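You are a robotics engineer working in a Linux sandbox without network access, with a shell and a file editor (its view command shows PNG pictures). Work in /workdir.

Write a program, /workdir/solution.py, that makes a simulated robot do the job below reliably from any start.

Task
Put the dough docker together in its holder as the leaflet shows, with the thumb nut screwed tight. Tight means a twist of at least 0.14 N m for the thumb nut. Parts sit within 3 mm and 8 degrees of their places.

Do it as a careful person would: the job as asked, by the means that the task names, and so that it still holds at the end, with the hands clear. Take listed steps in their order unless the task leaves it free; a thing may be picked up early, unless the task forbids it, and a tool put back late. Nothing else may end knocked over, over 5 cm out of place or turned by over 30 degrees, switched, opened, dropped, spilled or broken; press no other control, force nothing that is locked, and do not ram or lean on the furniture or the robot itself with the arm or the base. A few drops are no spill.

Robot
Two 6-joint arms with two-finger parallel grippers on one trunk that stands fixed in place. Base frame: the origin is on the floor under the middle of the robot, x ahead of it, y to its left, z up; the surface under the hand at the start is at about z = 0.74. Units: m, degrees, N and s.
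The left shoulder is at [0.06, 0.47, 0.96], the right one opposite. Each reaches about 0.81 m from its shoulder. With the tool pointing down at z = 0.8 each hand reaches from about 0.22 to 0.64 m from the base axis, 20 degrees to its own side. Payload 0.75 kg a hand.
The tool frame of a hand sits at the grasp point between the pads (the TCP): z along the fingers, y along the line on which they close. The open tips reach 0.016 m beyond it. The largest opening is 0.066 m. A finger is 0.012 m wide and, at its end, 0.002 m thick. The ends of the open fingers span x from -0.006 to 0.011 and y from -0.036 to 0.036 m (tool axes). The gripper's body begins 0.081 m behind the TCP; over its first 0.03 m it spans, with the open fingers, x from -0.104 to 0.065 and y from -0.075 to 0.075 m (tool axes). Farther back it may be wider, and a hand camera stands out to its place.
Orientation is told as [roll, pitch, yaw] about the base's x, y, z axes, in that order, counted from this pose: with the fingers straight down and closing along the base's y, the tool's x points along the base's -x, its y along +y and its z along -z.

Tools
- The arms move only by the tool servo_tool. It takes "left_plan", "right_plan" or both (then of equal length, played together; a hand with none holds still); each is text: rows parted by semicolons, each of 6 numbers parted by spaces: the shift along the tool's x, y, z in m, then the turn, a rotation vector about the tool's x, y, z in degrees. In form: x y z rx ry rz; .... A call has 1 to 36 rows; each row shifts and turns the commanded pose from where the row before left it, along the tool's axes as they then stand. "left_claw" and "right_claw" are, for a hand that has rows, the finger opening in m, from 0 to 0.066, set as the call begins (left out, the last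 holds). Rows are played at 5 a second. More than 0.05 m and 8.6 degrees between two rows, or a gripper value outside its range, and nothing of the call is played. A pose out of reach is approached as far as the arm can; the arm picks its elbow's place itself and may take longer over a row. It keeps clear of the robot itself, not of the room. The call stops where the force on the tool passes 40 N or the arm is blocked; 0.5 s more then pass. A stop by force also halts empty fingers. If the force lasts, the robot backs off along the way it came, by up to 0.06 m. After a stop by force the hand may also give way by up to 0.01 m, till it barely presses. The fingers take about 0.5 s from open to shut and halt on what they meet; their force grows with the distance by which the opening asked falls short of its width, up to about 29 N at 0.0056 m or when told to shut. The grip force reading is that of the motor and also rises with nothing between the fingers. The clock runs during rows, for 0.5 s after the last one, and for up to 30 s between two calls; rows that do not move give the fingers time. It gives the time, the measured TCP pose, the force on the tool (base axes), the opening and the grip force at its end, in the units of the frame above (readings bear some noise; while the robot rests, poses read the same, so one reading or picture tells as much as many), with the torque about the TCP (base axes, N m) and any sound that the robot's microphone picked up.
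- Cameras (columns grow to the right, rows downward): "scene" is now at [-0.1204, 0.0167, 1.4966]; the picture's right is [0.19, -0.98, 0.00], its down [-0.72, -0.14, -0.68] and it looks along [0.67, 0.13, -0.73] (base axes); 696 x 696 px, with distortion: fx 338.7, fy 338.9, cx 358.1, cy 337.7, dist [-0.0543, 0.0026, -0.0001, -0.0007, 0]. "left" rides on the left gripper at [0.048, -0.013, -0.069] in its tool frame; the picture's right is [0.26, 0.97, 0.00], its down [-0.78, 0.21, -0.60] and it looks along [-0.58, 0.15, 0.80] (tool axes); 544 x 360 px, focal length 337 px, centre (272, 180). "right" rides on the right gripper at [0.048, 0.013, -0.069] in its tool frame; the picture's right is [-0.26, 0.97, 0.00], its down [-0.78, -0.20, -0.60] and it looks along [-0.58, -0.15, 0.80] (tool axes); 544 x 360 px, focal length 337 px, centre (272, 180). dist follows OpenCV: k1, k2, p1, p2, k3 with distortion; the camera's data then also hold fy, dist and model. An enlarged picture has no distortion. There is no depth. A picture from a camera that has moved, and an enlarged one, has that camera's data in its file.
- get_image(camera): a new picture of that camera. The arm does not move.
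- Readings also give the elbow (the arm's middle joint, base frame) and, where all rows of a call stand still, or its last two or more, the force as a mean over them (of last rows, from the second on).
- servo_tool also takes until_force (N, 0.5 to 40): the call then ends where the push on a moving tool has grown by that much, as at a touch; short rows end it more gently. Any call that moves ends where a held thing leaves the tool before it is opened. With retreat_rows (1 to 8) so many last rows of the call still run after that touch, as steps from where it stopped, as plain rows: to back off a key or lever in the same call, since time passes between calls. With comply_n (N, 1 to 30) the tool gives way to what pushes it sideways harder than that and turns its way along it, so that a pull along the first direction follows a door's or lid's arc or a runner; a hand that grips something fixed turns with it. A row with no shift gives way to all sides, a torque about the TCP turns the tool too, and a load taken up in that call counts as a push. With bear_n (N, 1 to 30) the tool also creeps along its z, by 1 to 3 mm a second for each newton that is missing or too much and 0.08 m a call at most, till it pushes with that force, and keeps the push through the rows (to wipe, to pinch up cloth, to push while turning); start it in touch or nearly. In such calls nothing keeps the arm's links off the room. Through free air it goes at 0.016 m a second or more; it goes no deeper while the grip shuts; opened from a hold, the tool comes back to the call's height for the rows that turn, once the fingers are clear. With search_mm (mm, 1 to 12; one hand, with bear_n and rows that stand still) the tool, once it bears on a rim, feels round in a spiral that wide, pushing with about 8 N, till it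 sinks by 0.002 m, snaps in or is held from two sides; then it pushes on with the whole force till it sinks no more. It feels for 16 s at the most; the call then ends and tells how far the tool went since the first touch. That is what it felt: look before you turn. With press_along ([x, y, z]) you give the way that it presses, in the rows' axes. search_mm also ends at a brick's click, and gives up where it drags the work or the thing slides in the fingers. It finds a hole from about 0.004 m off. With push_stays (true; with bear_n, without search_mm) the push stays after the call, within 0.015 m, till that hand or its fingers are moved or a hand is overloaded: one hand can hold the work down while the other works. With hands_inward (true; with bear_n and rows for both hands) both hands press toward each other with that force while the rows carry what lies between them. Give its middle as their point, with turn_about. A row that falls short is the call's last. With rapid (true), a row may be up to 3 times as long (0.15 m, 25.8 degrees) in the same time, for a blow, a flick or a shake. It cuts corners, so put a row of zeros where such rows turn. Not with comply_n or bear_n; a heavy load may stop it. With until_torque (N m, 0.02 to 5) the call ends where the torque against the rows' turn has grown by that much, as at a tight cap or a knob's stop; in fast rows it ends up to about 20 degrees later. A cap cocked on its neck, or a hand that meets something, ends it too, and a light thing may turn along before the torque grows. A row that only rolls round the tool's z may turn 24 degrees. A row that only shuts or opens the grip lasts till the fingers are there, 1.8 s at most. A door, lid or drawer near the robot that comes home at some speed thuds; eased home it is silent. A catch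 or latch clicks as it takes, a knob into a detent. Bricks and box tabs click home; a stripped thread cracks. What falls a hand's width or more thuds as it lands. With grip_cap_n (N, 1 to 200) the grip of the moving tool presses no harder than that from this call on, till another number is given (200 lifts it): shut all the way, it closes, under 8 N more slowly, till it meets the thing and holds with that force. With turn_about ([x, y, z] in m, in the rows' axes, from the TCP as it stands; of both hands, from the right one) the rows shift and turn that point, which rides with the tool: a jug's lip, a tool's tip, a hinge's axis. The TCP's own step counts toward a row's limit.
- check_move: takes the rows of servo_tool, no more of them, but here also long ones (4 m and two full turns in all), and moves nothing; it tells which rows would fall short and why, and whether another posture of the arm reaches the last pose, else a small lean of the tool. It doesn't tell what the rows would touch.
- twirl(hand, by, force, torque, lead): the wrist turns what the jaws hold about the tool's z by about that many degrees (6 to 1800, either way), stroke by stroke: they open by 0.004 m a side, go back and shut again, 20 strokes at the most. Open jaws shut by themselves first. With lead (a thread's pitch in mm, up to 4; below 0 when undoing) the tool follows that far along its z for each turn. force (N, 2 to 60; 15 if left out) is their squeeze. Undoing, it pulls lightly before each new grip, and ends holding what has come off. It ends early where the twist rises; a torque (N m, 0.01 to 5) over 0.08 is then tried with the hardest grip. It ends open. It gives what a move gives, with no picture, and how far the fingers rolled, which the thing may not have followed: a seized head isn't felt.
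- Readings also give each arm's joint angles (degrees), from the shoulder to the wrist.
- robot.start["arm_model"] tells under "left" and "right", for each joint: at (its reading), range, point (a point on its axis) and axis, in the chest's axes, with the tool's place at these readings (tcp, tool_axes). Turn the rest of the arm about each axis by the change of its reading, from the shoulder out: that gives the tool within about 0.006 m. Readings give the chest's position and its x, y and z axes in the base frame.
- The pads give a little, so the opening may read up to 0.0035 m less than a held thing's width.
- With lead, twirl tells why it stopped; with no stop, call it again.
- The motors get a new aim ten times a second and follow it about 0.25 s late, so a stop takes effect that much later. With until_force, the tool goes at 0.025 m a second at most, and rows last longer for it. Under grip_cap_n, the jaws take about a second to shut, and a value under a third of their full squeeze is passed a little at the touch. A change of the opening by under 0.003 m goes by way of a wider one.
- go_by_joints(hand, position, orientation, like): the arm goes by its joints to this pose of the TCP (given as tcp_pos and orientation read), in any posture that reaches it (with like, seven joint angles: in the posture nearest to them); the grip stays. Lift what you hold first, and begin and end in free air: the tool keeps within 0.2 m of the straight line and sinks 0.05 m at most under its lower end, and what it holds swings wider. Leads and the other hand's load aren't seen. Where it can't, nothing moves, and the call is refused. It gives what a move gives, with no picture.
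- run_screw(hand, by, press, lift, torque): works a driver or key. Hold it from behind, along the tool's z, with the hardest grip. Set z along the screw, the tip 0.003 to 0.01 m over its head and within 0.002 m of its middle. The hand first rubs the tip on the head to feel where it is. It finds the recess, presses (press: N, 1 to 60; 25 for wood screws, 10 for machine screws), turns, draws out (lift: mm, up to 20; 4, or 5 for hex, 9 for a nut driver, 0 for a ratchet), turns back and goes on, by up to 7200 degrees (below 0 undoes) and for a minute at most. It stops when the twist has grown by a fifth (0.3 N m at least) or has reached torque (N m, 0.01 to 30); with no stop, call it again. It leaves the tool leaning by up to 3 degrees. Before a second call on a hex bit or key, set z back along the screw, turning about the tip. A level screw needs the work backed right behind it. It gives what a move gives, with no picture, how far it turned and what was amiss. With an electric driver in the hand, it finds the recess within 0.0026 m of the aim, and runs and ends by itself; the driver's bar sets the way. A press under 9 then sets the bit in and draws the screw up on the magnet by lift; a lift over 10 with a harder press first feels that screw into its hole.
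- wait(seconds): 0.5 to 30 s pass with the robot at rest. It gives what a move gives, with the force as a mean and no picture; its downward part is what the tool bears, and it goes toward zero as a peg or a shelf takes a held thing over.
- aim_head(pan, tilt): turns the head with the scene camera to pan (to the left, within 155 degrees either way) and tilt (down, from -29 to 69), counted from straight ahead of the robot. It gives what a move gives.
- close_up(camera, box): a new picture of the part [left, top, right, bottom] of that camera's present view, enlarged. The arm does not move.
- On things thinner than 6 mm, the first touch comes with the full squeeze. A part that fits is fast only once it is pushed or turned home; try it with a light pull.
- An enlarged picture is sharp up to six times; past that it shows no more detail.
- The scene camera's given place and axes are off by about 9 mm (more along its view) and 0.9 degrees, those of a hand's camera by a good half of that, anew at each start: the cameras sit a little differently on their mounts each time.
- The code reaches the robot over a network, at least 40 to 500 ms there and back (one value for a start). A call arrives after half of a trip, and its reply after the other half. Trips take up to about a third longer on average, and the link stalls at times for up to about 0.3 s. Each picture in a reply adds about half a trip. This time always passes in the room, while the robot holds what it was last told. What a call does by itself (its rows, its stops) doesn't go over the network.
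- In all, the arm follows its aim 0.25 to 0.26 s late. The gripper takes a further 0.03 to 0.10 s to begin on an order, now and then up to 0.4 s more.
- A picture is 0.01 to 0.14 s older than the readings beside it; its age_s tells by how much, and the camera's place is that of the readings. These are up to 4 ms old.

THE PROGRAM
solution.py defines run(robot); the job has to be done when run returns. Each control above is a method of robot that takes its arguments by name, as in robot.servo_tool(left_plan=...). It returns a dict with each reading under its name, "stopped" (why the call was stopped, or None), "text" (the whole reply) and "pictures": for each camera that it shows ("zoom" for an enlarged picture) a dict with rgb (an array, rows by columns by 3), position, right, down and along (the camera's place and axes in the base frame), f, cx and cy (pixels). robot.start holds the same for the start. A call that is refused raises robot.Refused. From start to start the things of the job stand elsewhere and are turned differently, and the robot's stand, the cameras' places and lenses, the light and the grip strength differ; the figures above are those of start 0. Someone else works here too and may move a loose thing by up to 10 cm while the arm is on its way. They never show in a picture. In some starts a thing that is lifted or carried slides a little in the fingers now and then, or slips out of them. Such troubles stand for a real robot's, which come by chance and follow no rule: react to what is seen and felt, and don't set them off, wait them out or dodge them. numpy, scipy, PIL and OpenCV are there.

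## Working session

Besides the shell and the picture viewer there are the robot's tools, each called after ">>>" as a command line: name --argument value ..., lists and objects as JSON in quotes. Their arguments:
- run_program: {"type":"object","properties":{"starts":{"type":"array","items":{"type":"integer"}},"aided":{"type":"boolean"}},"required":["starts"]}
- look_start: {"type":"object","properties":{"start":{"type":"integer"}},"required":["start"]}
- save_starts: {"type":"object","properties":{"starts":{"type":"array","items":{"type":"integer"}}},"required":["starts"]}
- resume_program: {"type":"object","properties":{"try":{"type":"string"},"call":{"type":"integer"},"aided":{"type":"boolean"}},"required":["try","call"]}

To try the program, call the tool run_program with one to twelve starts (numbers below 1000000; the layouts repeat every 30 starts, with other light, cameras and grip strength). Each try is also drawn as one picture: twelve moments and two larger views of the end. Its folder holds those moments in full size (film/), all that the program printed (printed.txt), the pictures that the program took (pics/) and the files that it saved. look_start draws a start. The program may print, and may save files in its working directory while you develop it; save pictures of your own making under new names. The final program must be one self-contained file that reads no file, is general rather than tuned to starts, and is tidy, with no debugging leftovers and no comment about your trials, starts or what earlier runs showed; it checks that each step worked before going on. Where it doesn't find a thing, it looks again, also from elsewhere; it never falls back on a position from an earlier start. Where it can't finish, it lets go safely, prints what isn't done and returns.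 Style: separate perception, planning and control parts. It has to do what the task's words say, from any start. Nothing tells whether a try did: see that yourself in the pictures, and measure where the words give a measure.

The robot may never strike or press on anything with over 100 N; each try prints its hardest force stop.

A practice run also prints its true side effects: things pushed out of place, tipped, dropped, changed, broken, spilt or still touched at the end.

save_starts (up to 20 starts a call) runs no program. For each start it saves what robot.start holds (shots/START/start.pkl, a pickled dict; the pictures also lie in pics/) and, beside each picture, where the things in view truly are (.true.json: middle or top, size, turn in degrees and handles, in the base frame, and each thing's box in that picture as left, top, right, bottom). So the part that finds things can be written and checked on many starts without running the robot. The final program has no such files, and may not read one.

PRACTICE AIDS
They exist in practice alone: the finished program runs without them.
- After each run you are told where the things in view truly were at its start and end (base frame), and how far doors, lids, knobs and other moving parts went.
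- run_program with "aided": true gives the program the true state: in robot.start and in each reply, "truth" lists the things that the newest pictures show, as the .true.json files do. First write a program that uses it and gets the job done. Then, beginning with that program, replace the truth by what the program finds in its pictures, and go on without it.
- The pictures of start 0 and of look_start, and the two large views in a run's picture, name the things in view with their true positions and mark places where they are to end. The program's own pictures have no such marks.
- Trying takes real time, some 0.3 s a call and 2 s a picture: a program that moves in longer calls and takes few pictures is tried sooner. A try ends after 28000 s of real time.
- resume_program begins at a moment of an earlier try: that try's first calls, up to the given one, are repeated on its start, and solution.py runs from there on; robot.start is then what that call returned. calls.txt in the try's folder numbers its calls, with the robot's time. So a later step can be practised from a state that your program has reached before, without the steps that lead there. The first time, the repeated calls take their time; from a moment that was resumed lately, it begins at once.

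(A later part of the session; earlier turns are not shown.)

```bash
cd /workdir; cat dev/src/50_control.py dev/src/52_hand.py
```

```text
# ======================================================================================
# Control: the link to the robot and the motion of one arm
# ======================================================================================

TOUCHING = 7.0


class Trouble(Exception):
    """A step did not work out."""


class Stopped(Trouble):
    """The robot ended a move early."""


class Link:
    """The robot's controls and its latest readings."""

    def __init__(self, robot):
        self.robot = robot
        self.start = self.readings = robot.start

    def order(self, control, **arguments):
        reply = getattr(self.robot, control)(**arguments)
        if "left_tcp_pos" in reply:
            self.readings = reply
        return reply


class Arm:
    """Moves one arm. A joint's friction makes it trail its command, so the command is sent that far ahead."""

    ROW_SHIFT, ROW_TURN, ROWS_A_CALL = 0.045, 8 * DEG, 36
    NOTICEABLE = vec(0.025, 0.025, 0.035, 0.08, 0.06, 0.15) * DEG

    def __init__(self, link, hand):
        self.link, self.hand = link, hand
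        self.kinematics = Kinematics(link.start["arm_model"][hand], vec(*link.start["chest position"]))
        self.command = self.joints
        self.direction, self.travelled = np.zeros(6), np.zeros(6)
        self.friction = vec((0.17, -0.2, 0.25, 0.2, 0.15, 0.2), (-0.17, -0.3, -0.55, -0.2, -0.45, -0.2)) * DEG
        self.command_known = False

    def reading(self, name):
        return self.link.readings[f"{self.hand}_{name}"]

    @property
    def pose(self):
        orientation = Rotation.from_euler("xyz", self.reading("orientation"), degrees=True).as_matrix()
        return Pose(vec(*self.reading("tcp_pos")), orientation @ TOOL_DOWN)

    @property
    def joints(self):
        return self.kinematics.inverse(self.pose)

    @property
    def opening(self):
        return self.reading("width")

    @property
    def push(self):
        """The upward force on the tool."""
        return self.reading("force")[2]

    @property
    def twist(self):
        """The torque on the tool about the vertical."""
        return self.reading("torque")[2]

    def lag(self, q, direction):
        """By how much each joint trails its command when it has moved in that direction."""
        reach = norm((self.kinematics.forward(q).p - self.kinematics.shoulder)[:2])
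        forward, backward = self.friction[0], self.friction[1] - vec(0, 4.45 * DEG * reach, 0, 0, 0, 0)
        return (forward + backward + direction * (forward - backward)) / 2

    def learn_friction(self):
        """After a move through free air, trim the lag to what the joints show."""
        surprise = np.clip(self.command - self.joints - self.lag(self.joints, self.direction), -0.4 * DEG, 0.4 * DEG)
        self.friction += 0.2 * surprise * vec(self.direction > 0, self.direction < 0) * (self.travelled > 1.5 * DEG)

    def synchronise(self):
        """Give the arm an absolute command where it stands, so that the command is known."""
        self.command = self.joints + self.lag(self.joints, 0)
        self.direction = np.zeros(6)
        pose = self.kinematics.forward(self.command)
        orientation = Rotation.from_matrix(pose.R @ TOOL_DOWN).as_euler("xyz", degrees=True)
        self.link.order("go_by_joints", hand=self.hand, position=pose.p.tolist(), orientation=orientation.tolist(),
                        like=self.reading("joint angles"))
        self.command_known = True

    def play(self, commands, opening=None, rest=0, **options):
        """Send joint commands, one a row, as steps of the tool."""
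        poses = [self.kinematics.forward(self.command)]
        for q in commands:
            last, pose = poses[-1], self.kinematics.forward(q)
            count = int(max(norm(pose.p - last.p) / self.ROW_SHIFT, norm(rotvec(last.R.T @ pose.R)) / self.ROW_TURN)) + 1
            poses += [last.toward(pose, (k + 1) / count) for k in range(count)]
            self.command = q
        steps = [a.inverse() @ b for a, b in zip(poses, poses[1:])]
        rows = [" ".join(f"{x:.6f}" for x in (*s.p, *rotvec(s.R) / DEG)) for s in steps] + ["0 0 0 0 0 0"] * rest
        if opening is not None:
            options[f"{self.hand}_claw"] = float(np.clip(opening, 0, FULL_OPENING))
        for first in range(0, len(rows), self.ROWS_A_CALL):
            options[f"{self.hand}_plan"] = ";".join(rows[first:first + self.ROWS_A_CALL])
            reply = self.link.order("servo_tool", **options)
            if reply["stopped"] or "out of reach" in reply["text"]:
                note("STOP", reply["stopped"] or reply["text"][:300].replace("\n", "|"), "F", self.reading("force"), "T", self.reading("torque"))  #DEV
                self.command, self.command_known = self.joints, False
                raise Stopped(f"the {self.hand} arm fell short: {reply['stopped'] or 'out of reach'}")

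    def follow(self, path, **options):
        """Take the joints through the path's angles."""
        self.play(self.commands_for(path), **options)

    def commands_for(self, path):
        if not self.command_known:
            self.synchronise()
        q, commands = self.joints, []
        extra = self.command - q - self.lag(q, self.direction)
        self.travelled = np.zeros(6)
        for target in path:
            moves = np.abs(target - q) > self.NOTICEABLE
            direction = np.where(moves, np.sign(target - q), self.direction)
            onward = direction == self.direction
            self.travelled = self.travelled * onward + moves * np.abs(target - q)
            extra = extra * onward * np.exp(-np.abs(target - q) / (3 * DEG))
            sharp = np.abs(target - q) > (0.5 * DEG if commands else 0)
            if len(path) > 1 and (sharp & ~onward).any():
                commands.append(q + self.lag(q, direction) + extra)
            self.direction, q = direction, np.where(moves, target, q)
            commands.append(q + self.lag(q, direction) + extra)
        return commands

    def go_through(self, waypoints, **options):
        """Travel along straight lines between joint waypoints, about as fast as the rows allow."""
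        fine = np.vstack([np.linspace(a, b, 20) for a, b in zip(waypoints, waypoints[1:])])
        poses = self.kinematics.forward(fine)
        turns = Rotation.from_matrix(poses.R[:-1].swapaxes(1, 2) @ poses.R[1:]).magnitude()
        rows = np.max([np.linalg.norm(np.diff(poses.p, axis=0), axis=1) / 0.036, turns / (7.2 * DEG),
                       np.abs(np.diff(fine, axis=0)).max(1) / (9 * DEG)], 0)
        times = np.r_[0, np.cumsum(rows + 1e-9)]
        ramp = vec(0.15, 0.4, 0.7)
        speeds = np.r_[ramp, np.ones(max(int(times[-1] - 2 * ramp.sum()) + 1, 0)), ramp[::-1]]
        stops = np.cumsum(speeds) / speeds.sum() * times[-1]
        self.follow(np.array([np.interp(stops, times, joint) for joint in fine.T]).T, **options)
        self.learn_friction()

    def go_straight(self, pose, speed=0.1, via=(), **options):
        path = []
        for start, end in itertools.pairwise((self.pose, *via, pose)):
            length = max(norm(end.p - start.p), 0.15 * norm(rotvec(start.R.T @ end.R)))
            path += [self.kinematics.inverse(start.toward(end, share)) for share in eased(int(length / speed * 5) + 1)]
        self.follow(path, **options)

    def nudge(self, pose, point):
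        """Make up a small miss of a point of the tool with the outer joints, which take finer steps."""
        q = self.joints
        here, probes = self.kinematics.forward(q), self.kinematics.forward(q + 1e-4 * np.eye(6)[2:])
        shifts = (probes.p + probes.R @ point - here.out(point)) / 1e-4
        turns = rotvec(probes.R @ here.R.T) / 1e-4
        lever = 0.01
        miss = np.r_[pose.out(point) - here.out(point), lever * rotvec(pose.R @ here.R.T)]
        self.follow([q + np.r_[0, 0, np.linalg.lstsq(np.c_[shifts, lever * turns].T, miss, rcond=None)[0]]], rest=1)

    def settle(self, pose, tolerance, point=FINGER_END, speed=0.08, tries=3, opening=None):
        """Go straight to the pose and correct till that point of the tool is within the tolerance; give its miss."""
        self.go_straight(pose, speed, rest=1, opening=opening)
        self.learn_friction()
        for _ in range(tries):
            miss = norm(self.pose.out(point) - pose.out(point))
            note("   miss", mm(self.pose.out(point) - pose.out(point)), "F", self.reading("force"))  #DEV
            if miss < tolerance or self.push > TOUCHING:
                break
            if miss < 4 * MM:
                self.nudge(pose, point)
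            else:
                self.go_straight(pose, speed, rest=1)
        return self.pose.out(point) - pose.out(point)

    def grip(self, opening, force=None, rest=4):
        with suppress(Stopped):
            self.play([], opening=opening, rest=rest, **({} if force is None else {"grip_cap_n": force}))


def eased(count):
    """Shares of a way, row by row, with a gentle start and end."""
    t = np.arange(1, count + 1) / count
    return (t + t * t * (3 - 2 * t)) / 2


# ---- What a hand can do ------------------------------------------------------------------

GRIP_FORCE = 12.0
HUB_GRIP_FORCE = 20.0


class Hand:
    """An arm with its camera and its planner. `load` is the part in its fingers, posed in the tool's frame."""

    def __init__(self, link, name, world):
        self.name, self.world = name, world
        self.arm = Arm(link, name)
        self.camera = HandCamera(link, self.arm)
        self.planner = Planner(name, self.arm.kinematics, self.camera.mount)
        self.resting = vec(25 if name == "left" else -25, 0, 92, 0, 80, 0) * DEG
        self.load = self.grasp = None
        self.tip_place = None

    def travel_joints(self, goal, opening=None, without=None):
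        spheres = hand_spheres(max(self.arm.opening, opening or 0))
        if self.load:
            spheres = np.vstack([spheres, load_spheres(self.load)])
        way = self.planner.route(self.arm.joints, goal, spheres, self.world.solids(without))
        if way is None:
            raise Trouble(f"the {self.name} arm has no clear way")
        self.arm.go_through(way, opening=opening, rest=1)

    def travel(self, pose, opening=None, without=None):
        self.travel_joints(self.arm.kinematics.inverse(self.planner.within_reach(pose)), opening, without)

    def go(self, pose, speed=0.1, **options):
        self.arm.go_straight(self.planner.within_reach(pose), speed, **options)

    def settle(self, pose, tolerance, point=FINGER_END, opening=None):
        return self.arm.settle(self.planner.within_reach(pose), tolerance, point, opening=opening)

    def park(self):
        if np.abs(self.arm.joints - self.resting).max() > 5 * DEG:
            self.travel_joints(self.resting, None if self.load else FULL_OPENING)

    def see(self, part, doubt, yaw_known=True):
        """The part as the camera finds it near its supposed pose, or None."""
        seen = self.camera.locate(part.kind, part.pose, doubt, yaw_known)
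        return seen and Part(part.kind, Pose(self.camera.trued(seen.p, seen.axis), seen.R))

    def find(self, part):
        """The part as seen from above it. If it lies elsewhere, the world is told where, or that it is gone."""
        seen = self.see(part, 16 * MM, yaw_known=False)
        if seen and norm((seen.pose.p - part.pose.p)[:2]) < 18 * MM:
            return seen
        self.world.parts.remove(part)
        others = [other for other in distinct(spot_parts(self.camera.whole(), self.world.fixtures())) if other.kind is part.kind]
        self.world.enter(sorted(others, key=lambda other: norm(other.pose.p - part.pose.p)), 35 * MM)
        raise Trouble(f"a {part.kind.name} is not where it was")

    def see_closely(self, part):
        seen = self.see(part, 5 * MM) or self.see(part, 12 * MM, yaw_known=False)
        if seen is None:
            raise Trouble(f"the {part.kind.name} can't be made out from close by")
        return seen

    def take(self, part, grasp):
        """Take a part from the table and lift it."""
        kind, rise = part.kind, near_rise(part.kind) * UP
        self.planner.failures.append((part.pose.p, grasp.heading))
        hover = grasp_pose(kind, part.pose.p, tool_axes(grasp.heading, grasp.tilt)).shifted(rise + grasp.back)
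        self.travel(hover, self.planner.widest_opening(hover, grasp_opening(kind), self.world.solids(part)), part)
        seen = self.find(part)
        if kind is WHEEL:
            grasp = self.planner.squared(Part(kind, Pose(part.pose.p, seen.pose.R)), grasp, self.world.solids(part))
            note("   squared", dg(grasp.heading), dg(wrap(grasp.heading - seen.pose.yaw - 15 * DEG, WHEEL.period)))  #DEV
        axes, upright = tool_axes(grasp.heading, grasp.tilt), seen.pose.axis
        at = grasp_pose(kind, seen.pose.p, levelled(axes, upright))
        try:
            for _ in range(3):
                self.settle(at.shifted(rise), 2.5 * MM, opening=grasp_opening(kind))
                seen = self.see_closely(seen)
                upright = unit(upright + seen.pose.axis)
                at = grasp_pose(kind, seen.pose.p, levelled(axes, upright))
                if self.reach_pins(at) if kind is WHEEL else self.reach_down(at):
                    break
            else:
                raise Trouble(f"the fingers don't get down to the {kind.name}")
            self.close_on(Part(kind, Pose(seen.pose.p, turn_between(seen.pose.axis, upright) @ seen.pose.R)),
                          HUB_GRIP_FORCE if kind is WHEEL else GRIP_FORCE)
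            self.grasp = grasp
            self.world.parts.remove(part)
            self.planner.failures.pop()
        finally:
            self.go(at.shifted(rise), 0.06)
            self.go(at.shifted(rise + grasp.back))

    def reach_down(self, pose):
        """Lower the open fingers to the pose, or till they just touch the table; tell whether they are there."""
        miss = self.settle(pose, 1 * MM)
        if self.arm.push > TOUCHING - 2:
            self.go(pose.shifted((miss[2] + 0.8 * MM) * UP), 0.03, rest=1)
            miss = self.arm.pose.p - pose.p
            note("   eased", mm(miss), self.arm.reading("force"))  #DEV
        return norm(miss[:2]) < 3 * MM and miss[2] < 5.5 * MM

    def reach_pins(self, pose):
        """Lower the open fingers till they rest between a wheel's pins; tell whether they are there."""
        miss = self.settle(pose, 1 * MM)
        for depth in np.arange(1.5, 4.6, 1.5) * MM:
            if self.arm.push > TOUCHING - 2:
                break
            self.go(pose.shifted(-depth * UP), 0.03, rest=1)
            miss = self.arm.pose.p - pose.p
            note("   deeper", mm(depth), mm(miss), self.arm.reading("force"))  #DEV
        return norm(miss[:2]) < 3 * MM and miss[2] < 3.5 * MM

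    def close_on(self, part, force):
        """Shut the fingers on a part that lies between them."""
        self.arm.grip(0, force, rest=5)
        note("   grip", part.kind.name, mm(self.arm.opening), self.arm.reading("gripper_force"), self.arm.reading("force"))  #DEV
        if not self.holds(part.kind):
            self.arm.grip(grasp_opening(part.kind))
            raise Trouble(f"the fingers have not got the {part.kind.name}")
        held = self.arm.pose.inverse() @ part.pose
        self.load = Part(part.kind, Pose(held.p * vec(1, 0, 1), turn_between(held.axis, unit(held.axis * vec(1, 0, 1))) @ held.R))

    def holds(self, kind):
        return abs(self.arm.opening - kind.grip_width) < 4.5 * MM

    def still_holds(self):
        """Give the fingers time to shut, and tell whether the load is still between them."""
        self.arm.grip(0)
        return self.holds(self.load.kind)

    def check_load(self):
        """See how the part sits in the fingers now."""
        kind, tool = self.load.kind, self.arm.pose
        for doubt in (4 * MM, 12 * MM) if self.holds(kind) else ():
            seen = self.camera.locate(kind, tool @ self.load.pose, doubt, yaw_known=doubt < 5 * MM)
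            if seen:
                self.load = Part(kind, tool.inverse() @ seen)
                return
        raise Trouble(f"the {kind.name} has slipped")

    def let_go(self):
        self.arm.grip(min(grasp_opening(self.load.kind) + 4 * MM, FULL_OPENING), rest=3)
        self.load = None

    def holding(self, foot, axes):
        """The tool's pose, turned about as `axes`, that stands the load on that point and along its axis."""
        axes = turn_between(axes @ self.load.pose.axis, foot.axis) @ axes
        return Pose(foot.p - axes @ self.load.foot, axes)

    def put_down(self, spot, placing):
        """Stand the load on the table."""
        kind = self.load.kind
        at = self.holding(Pose(vec(*spot[:2], TABLE_Z)), tool_axes(placing.heading, placing.tilt))
        rise = near_rise(kind) * UP
        self.travel(at.shifted(rise + placing.back))
        if not self.holds(kind):
            raise Trouble(f"the {kind.name} has slipped")
        self.go(at.shifted(rise))
        for height in np.arange(6, -13, -2.5) * MM:
            self.go(at.shifted(height * UP), 0.03, rest=1)
            note("   lower", mm(height), mm(self.arm.pose.p - at.p), self.arm.reading("force"))  #DEV
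            if self.arm.push > TOUCHING - 2 and self.arm.pose.p[2] > at.p[2] + height + MM:
                break
        placed, here = self.arm.pose @ self.load.pose, self.arm.pose
        self.go(here.shifted(1 * MM * UP), 0.03, rest=1)
        self.let_go()
        self.go(here.shifted(rise), 0.06, rest=1)
        self.note_place(Part(kind, placed), 8 * MM, here.shifted(rise + placing.back))

    def note_place(self, part, doubt, retreat):
        """Tell the world where a part has come to lie, and draw back from it."""
        seen = self.see(part, doubt, yaw_known=False)
        self.go(retreat)
        if seen is None:
            raise Trouble(f"the {part.kind.name} is not where it was left")
        self.world.parts.append(Part(part.kind, Pose(vec(*seen.pose.p[:2], TABLE_Z + part.kind.height / 2), rot_z(seen.pose.yaw))))

    def drag(self, part, drag):
        """Move a part along the table with one fingertip."""
        rise, press = touch_rise(part.kind) * UP, (2 if part.kind is NUT else 6) * MM * UP
        self.planner.failures.append((part.pose.p, drag.heading))
        self.travel(drag.pose(part).shifted(rise + drag.back), FULL_OPENING, part)
        seen = self.find(part)
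        at = drag.pose(seen)
        try:
            self.settle(at.shifted(rise), 1.5 * MM, drag.corner)
            seen = self.see_closely(seen)
            at = drag.pose(seen)
            self.settle(at.shifted(1 * MM * UP), 1 * MM, drag.corner)
        except Trouble:
            self.go(at.shifted(rise))
            self.go(at.shifted(rise + drag.back))
            raise
        self.world.parts.remove(part)
        end = at.shifted(drag.shift + 0.3 * norm(drag.lead[:2]) * unit(drag.shift))
        try:
            self.go(end.shifted(-press), 0.03, via=[at.shifted(-press)], rest=1)
            note("   dragged", mm(self.arm.pose.p - at.p - drag.shift), self.arm.reading("force"))  #DEV
        finally:
            end = self.arm.pose
            self.go(end.shifted(1.5 * rise), 0.04, rest=1)
        self.note_place(Part(part.kind, seen.pose.shifted(drag.shift)), 16 * MM, end.shifted(HOVER / 2 * UP))
        self.planner.failures.pop()

    def stand_at(self, pose):
        """Bring the open hand to a pose over the axle."""
        turning = np.abs(self.arm.kinematics.inverse(pose) - self.arm.joints).max()
        if norm(self.arm.pose.p - pose.p) > 60 * MM or turning > 70 * DEG:
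            self.travel(pose.shifted(15 * MM * UP), FULL_OPENING)
        self.go(pose, opening=FULL_OPENING, rest=1)

    def sight_axle(self, kind, heading, tilt):
        """Find the axle's tip with the empty hand standing as it will with the part; at need, first from farther off."""
        world, axes = self.world, tool_axes(heading, tilt)
        guess, afar = (world.tip, True) if self.tip_place is None else (self.tip_place, False)
        self.planner.failures.append((world.tip, heading))
        for _ in range(5):
            stand = grasp_pose(kind, guess + (kind.height / 2 + 6 * MM) * UP, axes)
            self.stand_at(stand.shifted(afar * 40 * MM * unit((stand @ self.camera.mount).p - guess)))
            tip = self.camera.locate_axle(guess, (30 if afar else 12) * MM, world.count)
            if tip is None and afar:
                break
            if tip and not afar and norm(tip.p - guess) < 5 * MM:
                self.planner.failures.pop()
                return self.check_stack(tip)
            guess, afar = (tip.p, False) if tip else (guess, True)
        self.tip_place = None
        raise Trouble("the axle's tip can't be made out")

    def check_stack(self, tip):
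        """See whether the latest part has gone all the way down; give the tip's pose as the readings will have it."""
        refined = self.camera.locate_stack(tip, self.world.count) if self.world.count else None
        if refined:
            tip, self.world.confirmed = refined, self.world.count
        self.tip_place = self.camera.trued(tip.p, tip.axis)
        note("   axle", mm(self.tip_place), dg(tip.axis[:2]), "q", dg(self.arm.joints))  #DEV
        return Pose(self.tip_place, tip.R)

    def set_on_tip(self, tip, axes, depth):
        """Bring the load over the axle and lower it by that depth; give the pose at which it meets the tip."""
        kind = self.load.kind
        self.travel(self.holding(tip, axes).shifted(25 * MM * UP))
        for aside in vec((0, 0, 0), (0, 0, 0), EX, -EX, EY, -EY) * 1.5 * MM:
            self.check_load()
            if angle_between(axes @ self.load.pose.axis, tip.axis) > 20 * DEG:
                raise Trouble(f"the {kind.name} has turned in the fingers")
            seat = self.holding(tip, axes).shifted(aside)
            self.settle(seat.shifted(3 * MM * UP), 0.7 * MM, self.load.foot)
            before = self.arm.push
            self.go(seat.shifted(-depth * UP), 0.025, rest=1)
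            off = self.arm.pose.out(self.load.foot) - tip.p
            note("   on tip", mm(off), self.arm.reading("force"), before)  #DEV
            if norm(off[:2]) < 1.8 * MM if kind is NUT else off[2] + depth < 3 * MM or self.arm.push - before < 5:
                return seat
            self.go(seat.shifted(15 * MM * UP), 0.05, rest=1)
        raise Trouble(f"the {kind.name} does not go on the axle")

    def thread(self, tip, station):
        """Slide the load down the axle and let it go."""
        world, kind = self.world, self.load.kind
        axes = tool_axes(station.heading, station.tilt)
        if kind is WHEEL:
            axes = rot_z(wrap(world.holder.yaw - Pose(tip.p, axes @ self.load.pose.R).yaw, kind.period)) @ axes
        seat = self.set_on_tip(tip, axes, 8 * MM)
        room = AXLE_TOP - stack_height(world.count) - 3 * MM
        try:
            depth = self.planner.guided_depth(seat.shifted(world.tip - tip.p), room, world.fixtures())
            self.go(seat.shifted(-depth * UP), 0.05)
            note("   down", mm(self.arm.pose.p - seat.p), self.arm.reading("force"), mm(self.arm.opening))  #DEV
        finally:
            self.let_go()
            world.count += 1
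            self.go(seat.shifted(6 * MM * UP), 0.08)


def levelled(axes, upright):
    """Tool axes that stand to a seen upright direction as the given ones do to the vertical."""
    return turn_between(UP, upright) @ axes
```

```bash
cd /workdir; cat dev/src/24_cameras.py dev/src/53_nut.py; cat dev/harness.py
```

```text
# ---- The cameras ---------------------------------------------------------------------

RECOGNISED = 0.5


def zoom_box(view, pixel, half):
    """A box of the picture's shape that holds `half` pixels to each side of the pixel, as far as it can."""
    size = view.size * np.clip(2 * half / view.size[1], 1 / 6, 1)
    corner = np.clip(pixel - size / 2, 0, view.size - size)
    return [int(round(x)) for x in (*corner, *(corner + size))]


class SceneCamera:
    """The camera on the head. Its given place is corrected once a hand has found the holder."""

    TILE = 180

    def __init__(self, link):
        self.link = link
        self.correction = ORIGIN

    def _view(self, picture):
        return View(picture, self.correction @ View.given_pose(picture))

    def aim(self, pan):
        self.link.order("aim_head", pan=float(pan / DEG), tilt=50.0)

    def whole(self):
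        return self._view(self.link.order("get_image", camera="scene")["pictures"]["scene"])

    def close(self, whole, pixel, half):
        return self._view(self.link.order("close_up", camera="scene", box=zoom_box(whole, pixel, half))["pictures"]["zoom"])

    def tiles(self, whole, points):
        """Enlarged pictures that together show these points."""
        pixels = np.clip(whole.project(points), 0, whole.size)
        low, high = pixels.min(0), pixels.max(0)
        middles = [np.linspace(a + self.TILE / 2, b - self.TILE / 2, int(np.ceil((b - a - 40) / (self.TILE - 30))))
                   for a, b in zip(low, high)]
        return [self.close(whole, vec(*middle), self.TILE / 2) for middle in itertools.product(*middles)]

    def shown_count(self, holder, least, most):
        """How many parts the axle shows, of so many that it may bear."""
        whole, middle = self.whole(), holder.p + stack_height(least) * UP
        view = self.close(whole, whole.project(middle), 0.08 * whole.scale(middle))
        return next((count for count in range(most, least, -1) if shows_on_axle(view, holder, count)), least)


class HandCamera:
    """Places in its views are as the arm's readings have them, so they are exact relative to the fingers."""

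    def __init__(self, link, arm):
        self.link, self.arm = link, arm
        self.lens = link.start["pictures"][arm.hand]
        self.given_mount = self.mount = arm.pose.inverse() @ View.given_pose(self.lens)

    def _view(self, picture):
        view = View(picture, View.given_pose(picture) @ self.given_mount.inverse() @ self.mount)
        view.tool, view.opening = view.pose @ self.mount.inverse(), self.arm.opening
        return view

    def outlook(self, tool):
        """The camera's geometry with the tool at that pose."""
        view = View(self.lens, tool @ self.mount)
        view.tool, view.opening = tool, FULL_OPENING
        return view

    def whole(self):
        return self._view(self.link.order("get_image", camera=self.arm.hand)["pictures"][self.arm.hand])

    def close(self, point, radius):
        outlook = self.outlook(self.arm.pose)
        box = zoom_box(outlook, outlook.project(point), radius * outlook.scale(point))
        return self._view(self.link.order("close_up", camera=self.arm.hand, box=box)["pictures"]["zoom"])

    def calibrate(self):
        """Find where the camera sits on the hand from the outline of the open fingers."""
        view = self.whole()
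        view.pose = self.given_mount
        shape = fingers_shape(view.opening)
        guesses = [Pose(depth * view.pose.axis) for depth in np.arange(-18, 19, 3) * MM]
        guess = slide_outline(view, shape, "shade", guesses, 20 * MM, 0.4 * MM)[0]
        fit = fit_outline([view], shape, "shade", guess, [6 * MM] * 3 + [0.006] * 3, vec(3, 2, 1, 0.7, 0.7) * MM,
                          prior=ORIGIN, pivot=view.pose.p, tolerance=0.15 * MM)
        self.mount = fit.pose.inverse() @ self.given_mount
        return fit.support > 0.7

    def locate(self, kind, guess, doubt, yaw_known=True, hidden=None):
        """The pose of a part that lies within `doubt` of the guess, or None."""
        view, shape = self.close(guess.p, kind.radius + kind.height / 3 + doubt), part_shape(kind)
        hidden = hidden or behind_fingers

        def fitter(pose):
            return fit_outline([view], shape, kind.channel, pose, [doubt] * 3 + [0.07, 0.07, 0.2],
                               vec(2, 1.2, 0.7, 0.5, 0.5) * MM, hidden=hidden, tolerance=max(0.25 * MM, doubt / 40))

        ray = unit(guess.p - view.pose.p)
        yaws = [0] if yaw_known else kind.yaws
        guesses = [Pose(guess.p + k * doubt * ray, guess.R @ rot_z(yaw)) for k in (0, -0.6, 0.6) for yaw in yaws]
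        fit = best_fit(slide_outline(view, shape, kind.channel, guesses, doubt, max(0.4 * MM, doubt / 20), hidden), fitter, 0.8)
        note("   fit", kind.name, round(fit.support, 2), fit.pose and (mm(fit.pose.p - guess.p), dg(fit.pose.axis[:2]), dg(wrap(fit.pose.yaw, kind.period or 0.001))), {k: round(v, 2) for k, v in fit.groups.items()})  #DEV
        show(kind.name[-6:], view, shape, fit.pose, hidden, "%.2f" % fit.support)  #DEV
        return fit.pose if fit.support > RECOGNISED else None

    def locate_tip(self, guess, doubt, bare):
        """The pose of the axle's tip, which lies within `doubt` of the guess, or None."""
        view, shape = self.close(guess, 2 * AXLE_RADIUS + doubt), axle_shape(bare)

        def fitter(pose):
            return fit_outline([view], shape, "grey", pose, [12 * MM] * 3 + [0.05, 0.05, 0.001], vec(1, 1, 0.6, 0.4, 0.4) * MM,
                               hidden=behind_fingers, tolerance=0.15 * MM)

        guesses = [Pose(guess + k * min(doubt, 15 * MM) * unit(guess - view.pose.p)) for k in (0, -0.4, 0.4, -0.8, 0.8)]
        matches = [slide_outline(view, each, "grey", guesses, doubt, 0.25 * MM, behind_fingers, faint=3) for each in (shape, tip_shape)]
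        fit = best_fit([pose for pair in zip(*matches) for pose in pair], fitter, 0.8, 10)
        note("   tip", round(fit.support, 2), fit.pose and (mm(fit.pose.p), mm(fit.pose.p - guess), dg(fit.pose.axis[:2])), {k: round(v, 2) for k, v in fit.groups.items()})  #DEV
        show("tip", view, shape, fit.pose, behind_fingers, "%.2f" % fit.support)  #DEV
        return fit.pose if fit.support > 0.6 and fit.groups.get("face", 0) > 0.45 else None

    def locate_top(self, tip, count, doubt):
        """The pose of the uppermost of so many parts under that tip, or None."""
        kind, bare = ASSEMBLY[count - 1], AXLE_TOP - stack_height(count)
        axle = Solid(Pose(tip.p - bare / 2 * tip.axis, tip.R), vec(5.5 * MM, 5.5 * MM, bare / 2), True)
        return self.locate(kind, Pose(tip.p - top_drop(count) * tip.axis, tip.R), doubt, False, behind(axle))

    def locate_axle(self, guess, doubt, count):
        """The pose of the axle's tip, or None. Where the tip is faint, a part just under it will do."""
        tip = self.locate_tip(guess, doubt, AXLE_TOP - stack_height(count))
        if tip is None and count == len(STACK):
            top = self.locate_top(Pose(guess), count, doubt)
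            return top and Pose(top.p + top_drop(count) * top.axis, turn_between(UP, top.axis))
        return tip

    def locate_stack(self, tip, count):
        """The tip's pose, refined by the uppermost of so many parts on the axle; None if that one does not show."""
        drop = top_drop(count)
        top = self.locate_top(tip, count, 5 * MM + 0.06 * drop)
        note("   stack", count, top and mm(norm(tip.p - top.p) - drop))  #DEV
        if top is None or abs(norm(tip.p - top.p) - drop) > 8 * MM:
            return None
        axis = unit(drop * (tip.p - top.p) + 0.04 ** 2 * top.axis)
        ray = unit(tip.p - (self.arm.pose @ self.mount).p)
        return Pose(tip.p + 0.6 * ((top.p + drop * axis - tip.p) @ ray) * ray, turn_between(UP, axis))

    def trued(self, place, upright):
        """Where the readings will have a seen place once the fingers are there.

        The hand truly leans some degrees against its readings, which shows in how upright things appear.
        """
        pivot = self.arm.pose.out(FINGER_END)
        return pivot + turn_between(upright, UP) @ (place - pivot)


def behind_fingers(view, pixels):
    """Which pixels of a hand camera's view the fingers cover."""
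    covered = np.zeros(len(pixels), bool)
    for side in (1, -1) if view.tool is not None else ():
        corners = view.project(view.tool.out(finger_corners(view.opening, side)))
        covered |= inside_hull(corners, pixels, 0.4 * MM * view.scale(view.tool.p))
    return covered


def behind(solid):
    """A test for the pixels that the fingers or that solid cover."""
    def covered(view, pixels):
        return behind_fingers(view, pixels) | inside_hull(view.project(solid.corners()), pixels)
    return covered


def in_sight(view, points, solids=()):
    """Which points show in the view, with neither the fingers nor one of the solids before them."""
    pixels = view.project(points)
    clear = view.shows(pixels, 10) & (view.pose.into(points)[:, 2] > 0)
    if view.tool is not None:
        clear[clear] = ~behind_fingers(view, pixels[clear])
    for solid in solids:
        corners = solid.corners()
        if clear.any() and view.pose.into(corners)[:, 2].min() > 0:
            clear[clear] = ~inside_hull(view.project(corners), pixels[clear])
    return clear


def inside_hull(corners, pixels, margin=0.0):
    hull = cv2.convexHull(corners.astype(np.float32), clockwise=False)[:, 0]
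    along = unit(np.roll(hull, -1, 0) - hull)
    off = pixels[:, None] - hull
    return (along[:, 0] * off[..., 1] - along[:, 1] * off[..., 0] > -margin).all(1)


# ---- Screwing the nut on ---------------------------------------------------------------------

@dataclass(frozen=True)
class Pace:
    """How to turn the nut: the grip, the turn in a row, the rows between two readings and the twist at which to stop."""
    grip: float
    row_turn: float
    rows: int
    twist: float


RUNNING = Pace(16.0, 6 * DEG, 8, 0.18)
NEARING = Pace(16.0, 6 * DEG, 2, 0.18)
TIGHTENING = Pace(24.0, 3 * DEG, 1, 0.28)


class NutDriver:
    """Turns the nut stroke by stroke. The hand may lean, so it swings around the axle rather than rolling."""

    OVERLAP = 12 * DEG

    def __init__(self, hand, station, tips):
        self.hand, self.station = hand, station
        self.headings, self.tips = self.headings_of(station), tips
        self.heading, self.depth, self.yaw = station.heading, 0.0, 0.0

    @staticmethod
    def headings_of(station):
        """The tip is to be sighted from all along the stroke, as the readings' errors change along it."""
        return np.linspace(station.heading - station.stroke, station.heading, int(station.stroke / (50 * DEG)) + 2)

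    def foot(self, heading, depth):
        """The pose of the nut's foot, so far below the tip, for the hand at that heading."""
        values = [np.interp(heading, self.headings, column) for column in np.array([(*t.p, *t.axis) for t in self.tips]).T]
        return Pose(values[:3] - depth * UP, turn_between(UP, unit(vec(*values[3:]))))

    def pose(self, heading, depth):
        foot, axes = self.foot(heading, depth), tool_axes(heading, self.station.tilt)
        if self.hand.load:
            return self.hand.holding(foot, axes)
        return grasp_pose(NUT, foot.p + NUT.height / 2 * foot.axis, levelled(axes, foot.axis))

    def arc(self, heading, depth, row_turn):
        """Joint angles, row by row, for swinging the hand to that heading."""
        headings = np.linspace(self.heading, heading, int(abs(heading - self.heading) / row_turn) + 2)
        return [self.hand.arm.kinematics.inverse(self.hand.planner.within_reach(self.pose(h, depth))) for h in headings]

    def start(self):
        """Set the nut in the hand on the tip."""
        hand, station = self.hand, self.station
        hand.set_on_tip(self.foot(station.heading, 0), tool_axes(station.heading, station.tilt), 4 * MM)
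        self.yaw, self.depth = (hand.arm.pose @ hand.load.pose).yaw, AXLE_CONE
        hand.world.count += 1

    def stroke(self, pace):
        """Turn the nut till the stroke ends or the twist has risen, and let it go; give the last twist."""
        arm = self.hand.arm
        press = 2 * MM if self.depth < THREAD_END / 2 else 0.5 * MM
        commands = arm.commands_for(self.arc(self.headings[0], self.depth + press, pace.row_turn))
        try:
            for first in range(0, len(commands), pace.rows):
                before = arm.pose
                arm.play(commands[first:first + pace.rows])
                turned = (arm.pose @ before.inverse()).yaw
                self.heading, self.yaw = self.heading + turned, self.yaw + turned
                self.depth = min(self.depth - turned / (2 * np.pi) * THREAD_PITCH, THREAD_END)
                note("   turn", dg(turned), "F", arm.reading("force"), "T", arm.reading("torque"), "w", mm(arm.opening), "lag", dg(arm.command - arm.joints))  #DEV
                if arm.twist > pace.twist:
                    break
            return arm.twist
        finally:
            self.hand.let_go()

    def expected(self):
        foot = self.foot(self.heading, self.depth)
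        return Part(NUT, Pose(foot.p + NUT.height / 2 * foot.axis, foot.R @ rot_z(self.yaw)))

    def look(self):
        """The nut as seen between the open fingers, or None."""
        guess = self.expected()
        seen = self.hand.see(guess, 5 * MM) or self.hand.see(guess, 9 * MM, yaw_known=False)
        if seen is None or norm(seen.pose.p - guess.pose.p) > 9 * MM:
            return None
        self.depth = min(self.depth + 0.4 * (guess.pose.p - seen.pose.p)[2], THREAD_END)
        note("   nut depth", mm(self.depth), "slip", dg(wrap(seen.pose.yaw - self.yaw, NUT.period)))  #DEV
        self.yaw += wrap(seen.pose.yaw - self.yaw, NUT.period)
        pose = self.expected().pose
        return Part(NUT, Pose(vec(*seen.pose.p[:2], pose.p[2]), pose.R))

    def regrip(self, force):
        """Go back and take the nut anew, with each pad across two lobes."""
        hand, last = self.hand, self.station.heading + self.OVERLAP
        heading = last - (last - self.yaw - NUT.period / 2) % NUT.period
        hand.arm.follow(self.arc(heading, self.depth, 7.5 * DEG), rest=1)
        self.heading = heading
        seen = self.look()
        nut = seen or self.expected()
        hand.settle(grasp_pose(NUT, nut.pose.p, levelled(tool_axes(heading, self.station.tilt), nut.pose.axis)), 1.5 * MM)
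        try:
            hand.close_on(nut, force)
        except Trouble:
            if seen is None:
                hand.world.count -= 1
            raise

    def screw(self):
        """Run the nut down to the thread's end; then, with a new and harder grip, tighten it."""
        pace = RUNNING
        for _ in range(int(2 * THREAD_END / THREAD_PITCH * 2 * np.pi / self.station.stroke)):
            if not self.hand.load:
                self.regrip(pace.grip)
            twist, near_end = self.stroke(pace), self.depth > THREAD_END - 2.5 * MM
            if pace is TIGHTENING and twist > pace.twist:
                if not near_end:
                    raise Trouble("the nut jams before the thread's end")
                return
            pace = TIGHTENING if twist > RUNNING.twist else NEARING if near_end else RUNNING
        raise Trouble("the nut does not get tight")

    def leave(self):
        if self.hand.load:
            self.hand.let_go()
        self.hand.go(self.pose(self.heading, -10 * MM), 0.06)


# ---- DEV HARNESS ----
import pickle, glob, os, time as _time
np.set_printoptions(precision=4, suppress=True, linewidth=200)
cv2.setNumThreads(1)
_T = {"n": 0, "t": 0.0, "out": None, "truth": [], "arms": {}, "cmd": {}}
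def note(*a):
    f = _T["out"] or open("trace.txt", "a")
    print(f"[{_T['n']:4d} {_T['t']:6.1f}]", *a, file=f, flush=True)
def mm(v): return np.round(np.asarray(v) / MM, 1)
def dg(v): return np.round(np.asarray(v) / DEG, 1)
def show(*a, **k): pass
_arm_init = Arm.__init__
def _registered(self, link, hand):
    _arm_init(self, link, hand); _T["arms"][hand] = self
Arm.__init__ = _registered
def _records(run_dir):
    f = open(run_dir + "/replies.pkl", "rb")
    while True:
        try: yield pickle.load(f)
        except EOFError: return
def _decoded(r):
    return {**r, "pictures": {c: {**p, "rgb": cv2.imdecode(p["rgb"], 1)} for c, p in r["pictures"].items()}}
def _track(name, k, r):
    """Follow the recorded command, so that changed code resumes with the true one."""
    def pose(p, o): return Pose(vec(*p), Rotation.from_euler("xyz", o, degrees=True).as_matrix() @ TOOL_DOWN)
    for h, arm in _T["arms"].items():
        if name == "go_by_joints" and k["hand"] == h: _T["cmd"][h] = pose(k["position"], k["orientation"])
        elif name == "servo_tool" and h + "_plan" in k and h in _T["cmd"]:
            for row in k[h + "_plan"].split(";"):
                x = np.array(row.split(), float); _T["cmd"][h] = _T["cmd"][h] @ Pose(x[:3], turn(x[3:] * DEG))
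            if r["stopped"] or "out of reach" in r["text"]: _T["cmd"][h] = pose(r[h + "_tcp_pos"], r[h + "_orientation"])
        else: continue
        arm.command = arm.kinematics.inverse(_T["cmd"][h])
class Recorder:
    def __init__(s, robot):
        s.robot, s.start, s.Refused = robot, robot.start, robot.Refused
        s.f = open("replies.pkl", "wb"); s.upto = 0
        if RESUME:
            s.old = _records(sorted(glob.glob("/workdir/runs/%s*" % RESUME[0]))[0]); s.upto = RESUME[1]
            s.start = _decoded(next(s.old)[2]); s.old_names = [e[0] for e in _records(sorted(glob.glob("/workdir/runs/%s*" % RESUME[0]))[0])][1:]
        s.keep("start", {}, s.start)
    def keep(s, name, args, r):
        e = dict(r); e["pictures"] = {c: {**p, "rgb": cv2.imencode(".png", np.asarray(p["rgb"]))[1]} for c, p in r.get("pictures", {}).items()}
        pickle.dump((name, args, e), s.f); s.f.flush()
        if r.get("truth"): _T["truth"] = r["truth"]
    def __getattr__(s, name):
        def call(**k):
            _T["n"] += 1
            if _T["n"] <= s.upto:
                e = next(s.old); assert e[0] == name, ("DIVERGED", _T["n"], e[0], name)
                if isinstance(e[2], str):
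                    pickle.dump(e, s.f); raise s.Refused(e[2])
                r, k = _decoded(e[2]), e[1]; _track(name, k, r)
            else:
                try: r = getattr(s.robot, name)(**k)
                except s.Refused as x:
                    pickle.dump((name, k, "refused: %s" % x), s.f); note("REFUSED", name, x); raise
            _T["t"] = r.get("time", _T["t"]); s.keep(name, k, r)
            for l in r["text"].split("\n"):
                if l.startswith("heard"): note(l)
            if name == "close_up" and r.get("truth") and "nut" in _T.get("watch", "nut"):
                for t in r["truth"]:
                    if t["name"] == "thumb nut" and t["centre"][2] > 0.85: note("      true nut", t["centre"], t["yaw"], t["tilt"], {k: v for k, v in t.items() if k not in ("name", "centre", "yaw", "tilt", "size", "box", "foot_top_z")})
            return r
        return call
_run = run
def run(robot):
    _run(Recorder(robot))

Job.MOST_TROUBLES = 5
```

```bash
cd /workdir; for r in runs/022_*; do echo "== $r $(grep -c TROUBLE $r/trace.txt) $(tail -1 $r/calls.txt | cut -c1-40)"; grep -E "TROUBLE|heard|STOP|tidy" $r/trace.txt | cut -c1-150; done
```

```text
== runs/022_start10 3 705 1467.5 s servo_tool
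[  36   79.5] tidy wheel spacer [309.2  12.5 744.9] Relay 0.3 [510.  141.  744.9]
[  43  103.0] TROUBLE the wheel spacer can't be made out from close by
[  43  103.0] tidy wheel spacer [309.2  12.5 744.9] Relay 1.1 [290.   41.  744.9]
[  47  118.5] TROUBLE a wheel spacer is not where it was
[  47  118.5] tidy wheel spacer [219.5  66.7 744.9] Relay 0.2 [490.  161.  744.9]
[  72  175.2] tidy thumb nut [523.4   1.5 750. ] Relay 0.6 [550. 241. 750.]
[  99  222.4] tidy pin wheel [471.   67.9 746. ] Relay 0.7 [570. 381. 746.]
[ 419  917.7] TROUBLE the fingers don't get down to the pin wheel
== runs/022_start11 0 639 1189.7 s servo_tool
[  39   83.8] tidy wheel spacer [ 463.  -206.5  744.9] Relay 1.2 [ 530.  -210.9  744.9]
== runs/022_start13 8 749 1908.1 s servo_tool
[  36   85.9] tidy wheel spacer [504.7 -83.7 744.9] Drag 5.6 [ 28.3 -28.3   0. ]
[ 444 1008.7] heard: thud
[ 445 1010.5] heard: thud
[ 452 1024.8] tidy pin wheel [545.1   4.7 746. ] Drag 1.5 [ 0. 40.  0.]
[ 456 1038.8] TROUBLE a pin wheel is not where it was
[ 463 1056.1] tidy pin wheel [544.6   5.6 746. ] Drag 1.9 [ 35.  -60.6   0. ]
[ 466 1065.7] TROUBLE a pin wheel is not where it was
[ 473 1084.5] tidy pin wheel [536.6  20.3 746. ] Drag 0.8 [ 0. 40.  0.]
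[ 476 1094.5] TROUBLE a pin wheel is not where it was
[ 486 1126.2] tidy pin wheel [542.9   2.  746. ] Drag 2.9 [-20.   34.6   0. ]
[ 497 1153.5] tidy pin wheel [518.9  19.8 746. ] Drag 1.3 [10.4 38.6  0. ]
[ 652 1569.5] TROUBLE there is no pin wheel to be had
[ 676 1647.8] TROUBLE there is no pin wheel to be had
[ 699 1720.7] TROUBLE there is no pin wheel to be had
[ 725 1819.3] TROUBLE there is no pin wheel to be had
[ 748 1900.3] TROUBLE there is no pin wheel to be had
== runs/022_start15 4 902 1540.8 s servo_tool
[  33   71.3] tidy thumb nut [ 558.7 -236.6  750. ] Relay 0.2 [350.  -82.2 750. ]
[  40   84.3] TROUBLE the thumb nut can't be made out from close by
[  40   84.3] tidy thumb nut [ 558.7 -236.6  750. ] Relay 0.2 [350.  -82.2 750. ]
[  43   90.7] TROUBLE a thumb nut is not where it was
[  43   90.7] tidy wheel spacer [ 311.8 -234.8  744.9] Relay 0.2 [ 290.  -122.2  744.9]
[  66  121.8] tidy wheel spacer [ 386.  -209.6  744.9] Relay 0.7 [ 370.  -122.2  744.9]
[  86  152.7] tidy wheel spacer [ 509.8 -210.   744.9] Relay 0.3 [350.  -62.2 744.9]
[ 108  189.8] tidy end bush [560.7  40.2 745.5] Drag 3.8 [18.1 67.6  0. ]
[ 122  216.3] tidy pin wheel [625.2 -61.7 746. ] Drag 4.3 [ 35.  -60.6   0. ]
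[ 136  243.7] tidy thumb nut [ 585.8 -192.1  750. ] Relay 0.5 [410.   -2.2 750. ]
[ 161  281.9] tidy pin wheel [ 649.3 -120.9  746. ] Relay 2.5 [310.   37.8 746. ]
[ 188  326.4] tidy end bush [584.9  96.4 745.5] Relay 1.1 [650.  177.8 745.5]
[ 775 1377.6] TROUBLE the fingers have not got the thumb nut
[ 799 1411.1] STOP time: 1411.1|left_tcp_pos: [0.5144, 0.07, 0.9621]|left_orientation: [-3.1, -20.7, -94.8]|left_force: [-2.6, 1.7, 0.8]|left_torque: 
[ 799 1411.1] TROUBLE the left arm fell short: out of reach
== runs/022_start16 0 639 1154.5 s servo_tool
== runs/022_start17 1 732 1284.8 s servo_tool
[  36   93.3] tidy pin wheel [ 520.  -104.3  746. ] Drag 2.5 [  0. -40.   0.]
[ 576 1064.9] TROUBLE the fingers have not got the thumb nut
== runs/022_start18 0 589 1165.1 s servo_tool
[  35   79.2] tidy end bush [ 345.5 -121.2  745.5] Relay 2.3 [270.  112.5 745.5]
[  56  124.3] tidy wheel spacer [210.6 -95.1 744.9] Relay 1.1 [ 450.  -247.5  744.9]
== runs/022_start19 0 674 1175.0 s servo_tool
[  27   44.9] tidy thumb nut [ 377.  -226.1  750. ] Relay 0.2 [290.  -19.3 750. ]
[  49   91.2] tidy wheel spacer [ 326.5 -210.5  744.9] Relay 0.4 [ 330.  -119.3  744.9]
[  71  121.9] tidy end bush [496.5 122.7 745.5] Drag 1.0 [38.6 10.4  0. ]
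[  85  148.4] tidy wheel spacer [506.7 -70.1 744.9] Relay 3.2 [270.   60.7 744.9]
== runs/022_start30 3 665 1250.2 s servo_tool
[  27   62.6] tidy end bush [ 600.3 -159.6  745.5] Relay 1.2 [ 310.  -108.6  745.5]
[  56  111.1] tidy wheel spacer [ 381.2 -110.5  744.9] Drag 0.4 [38.6 10.4  0. ]
[  59  120.2] TROUBLE a wheel spacer is not where it was
[  59  120.2] tidy wheel spacer [451.5 -96.2 744.9] Relay 0.9 [290.   31.4 744.9]
[ 106  210.8] tidy end bush [ 255.9 -132.8  745.5] Relay 1.0 [ 290.  -128.6  745.5]
[ 290  581.0] TROUBLE a pin wheel is not where it was
[ 394  754.3] TROUBLE a pin wheel is not where it was
== runs/022_start32 6 408 797.4 s servo_tool
[  30   65.9] tidy thumb nut [512.8 108.2 750. ] Drag 2.9 [ 28.3 -28.3   0. ]
[  42   95.1] tidy wheel spacer [ 660.6 -141.5  744.9] Relay 4.0 [290.  -51.2 744.9]
[  46  108.4] TROUBLE a wheel spacer is not where it was
[  46  108.4] tidy end bush [ 530.4 -129.1  745.5] Relay 0.7 [ 310.  -151.2  745.5]
[  66  145.2] tidy end bush [596.9 -26.2 745.5] Relay 1.4 [370.   88.8 745.5]
[  91  184.6] tidy thumb nut [538.8  85.2 750. ] Relay 1.5 [390.  248.8 750. ]
[ 116  231.8] tidy wheel spacer [524.8  35.4 744.9] Drag 2.3 [18.1 67.6  0. ]
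[ 128  252.8] tidy wheel spacer [542.7 100.5 744.9] Relay 0.6 [610.  288.8 744.9]
[ 406  787.9] TROUBLE there is no wheel spacer to be had
[ 406  787.9] TROUBLE there is no wheel spacer to be had
[ 406  787.9] TROUBLE there is no wheel spacer to be had
[ 406  787.9] TROUBLE there is no wheel spacer to be had
[ 406  787.9] TROUBLE there is no wheel spacer to be had
== runs/022_start4 1 663 1369.9 s servo_tool
[  36   91.8] tidy wheel spacer [644.6 -77.7 744.9] Drag 3.0 [ 18.1 -67.6   0. ]
[  49  115.8] tidy end bush [ 597.1 -102.9  745.5] Drag 3.1 [ 25.9 -96.6   0. ]
[  64  139.8] tidy wheel spacer [645.5 -55.2 744.9] Drag 5.9 [  0. -40.   0.]
[  67  147.5] TROUBLE a wheel spacer is not where it was
== runs/022_start7 4 833 1377.4 s servo_tool
[ 179  334.6] STOP stopped in row 3 (left hand): the held thing left the tool; the commanded pose is now the measured one F [-0.2, 0.4, 1.3] T [0.12, 
[ 179  334.6] TROUBLE the left arm fell short: stopped in row 3 (left hand): the held thing left the tool; the commanded pose is now the measured one
[ 342  591.6] TROUBLE the wheel spacer does not go on the axle
[ 578  986.4] TROUBLE the fingers have not got the thumb nut
[ 802 1333.6] TROUBLE the nut jams before the thread's end
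```

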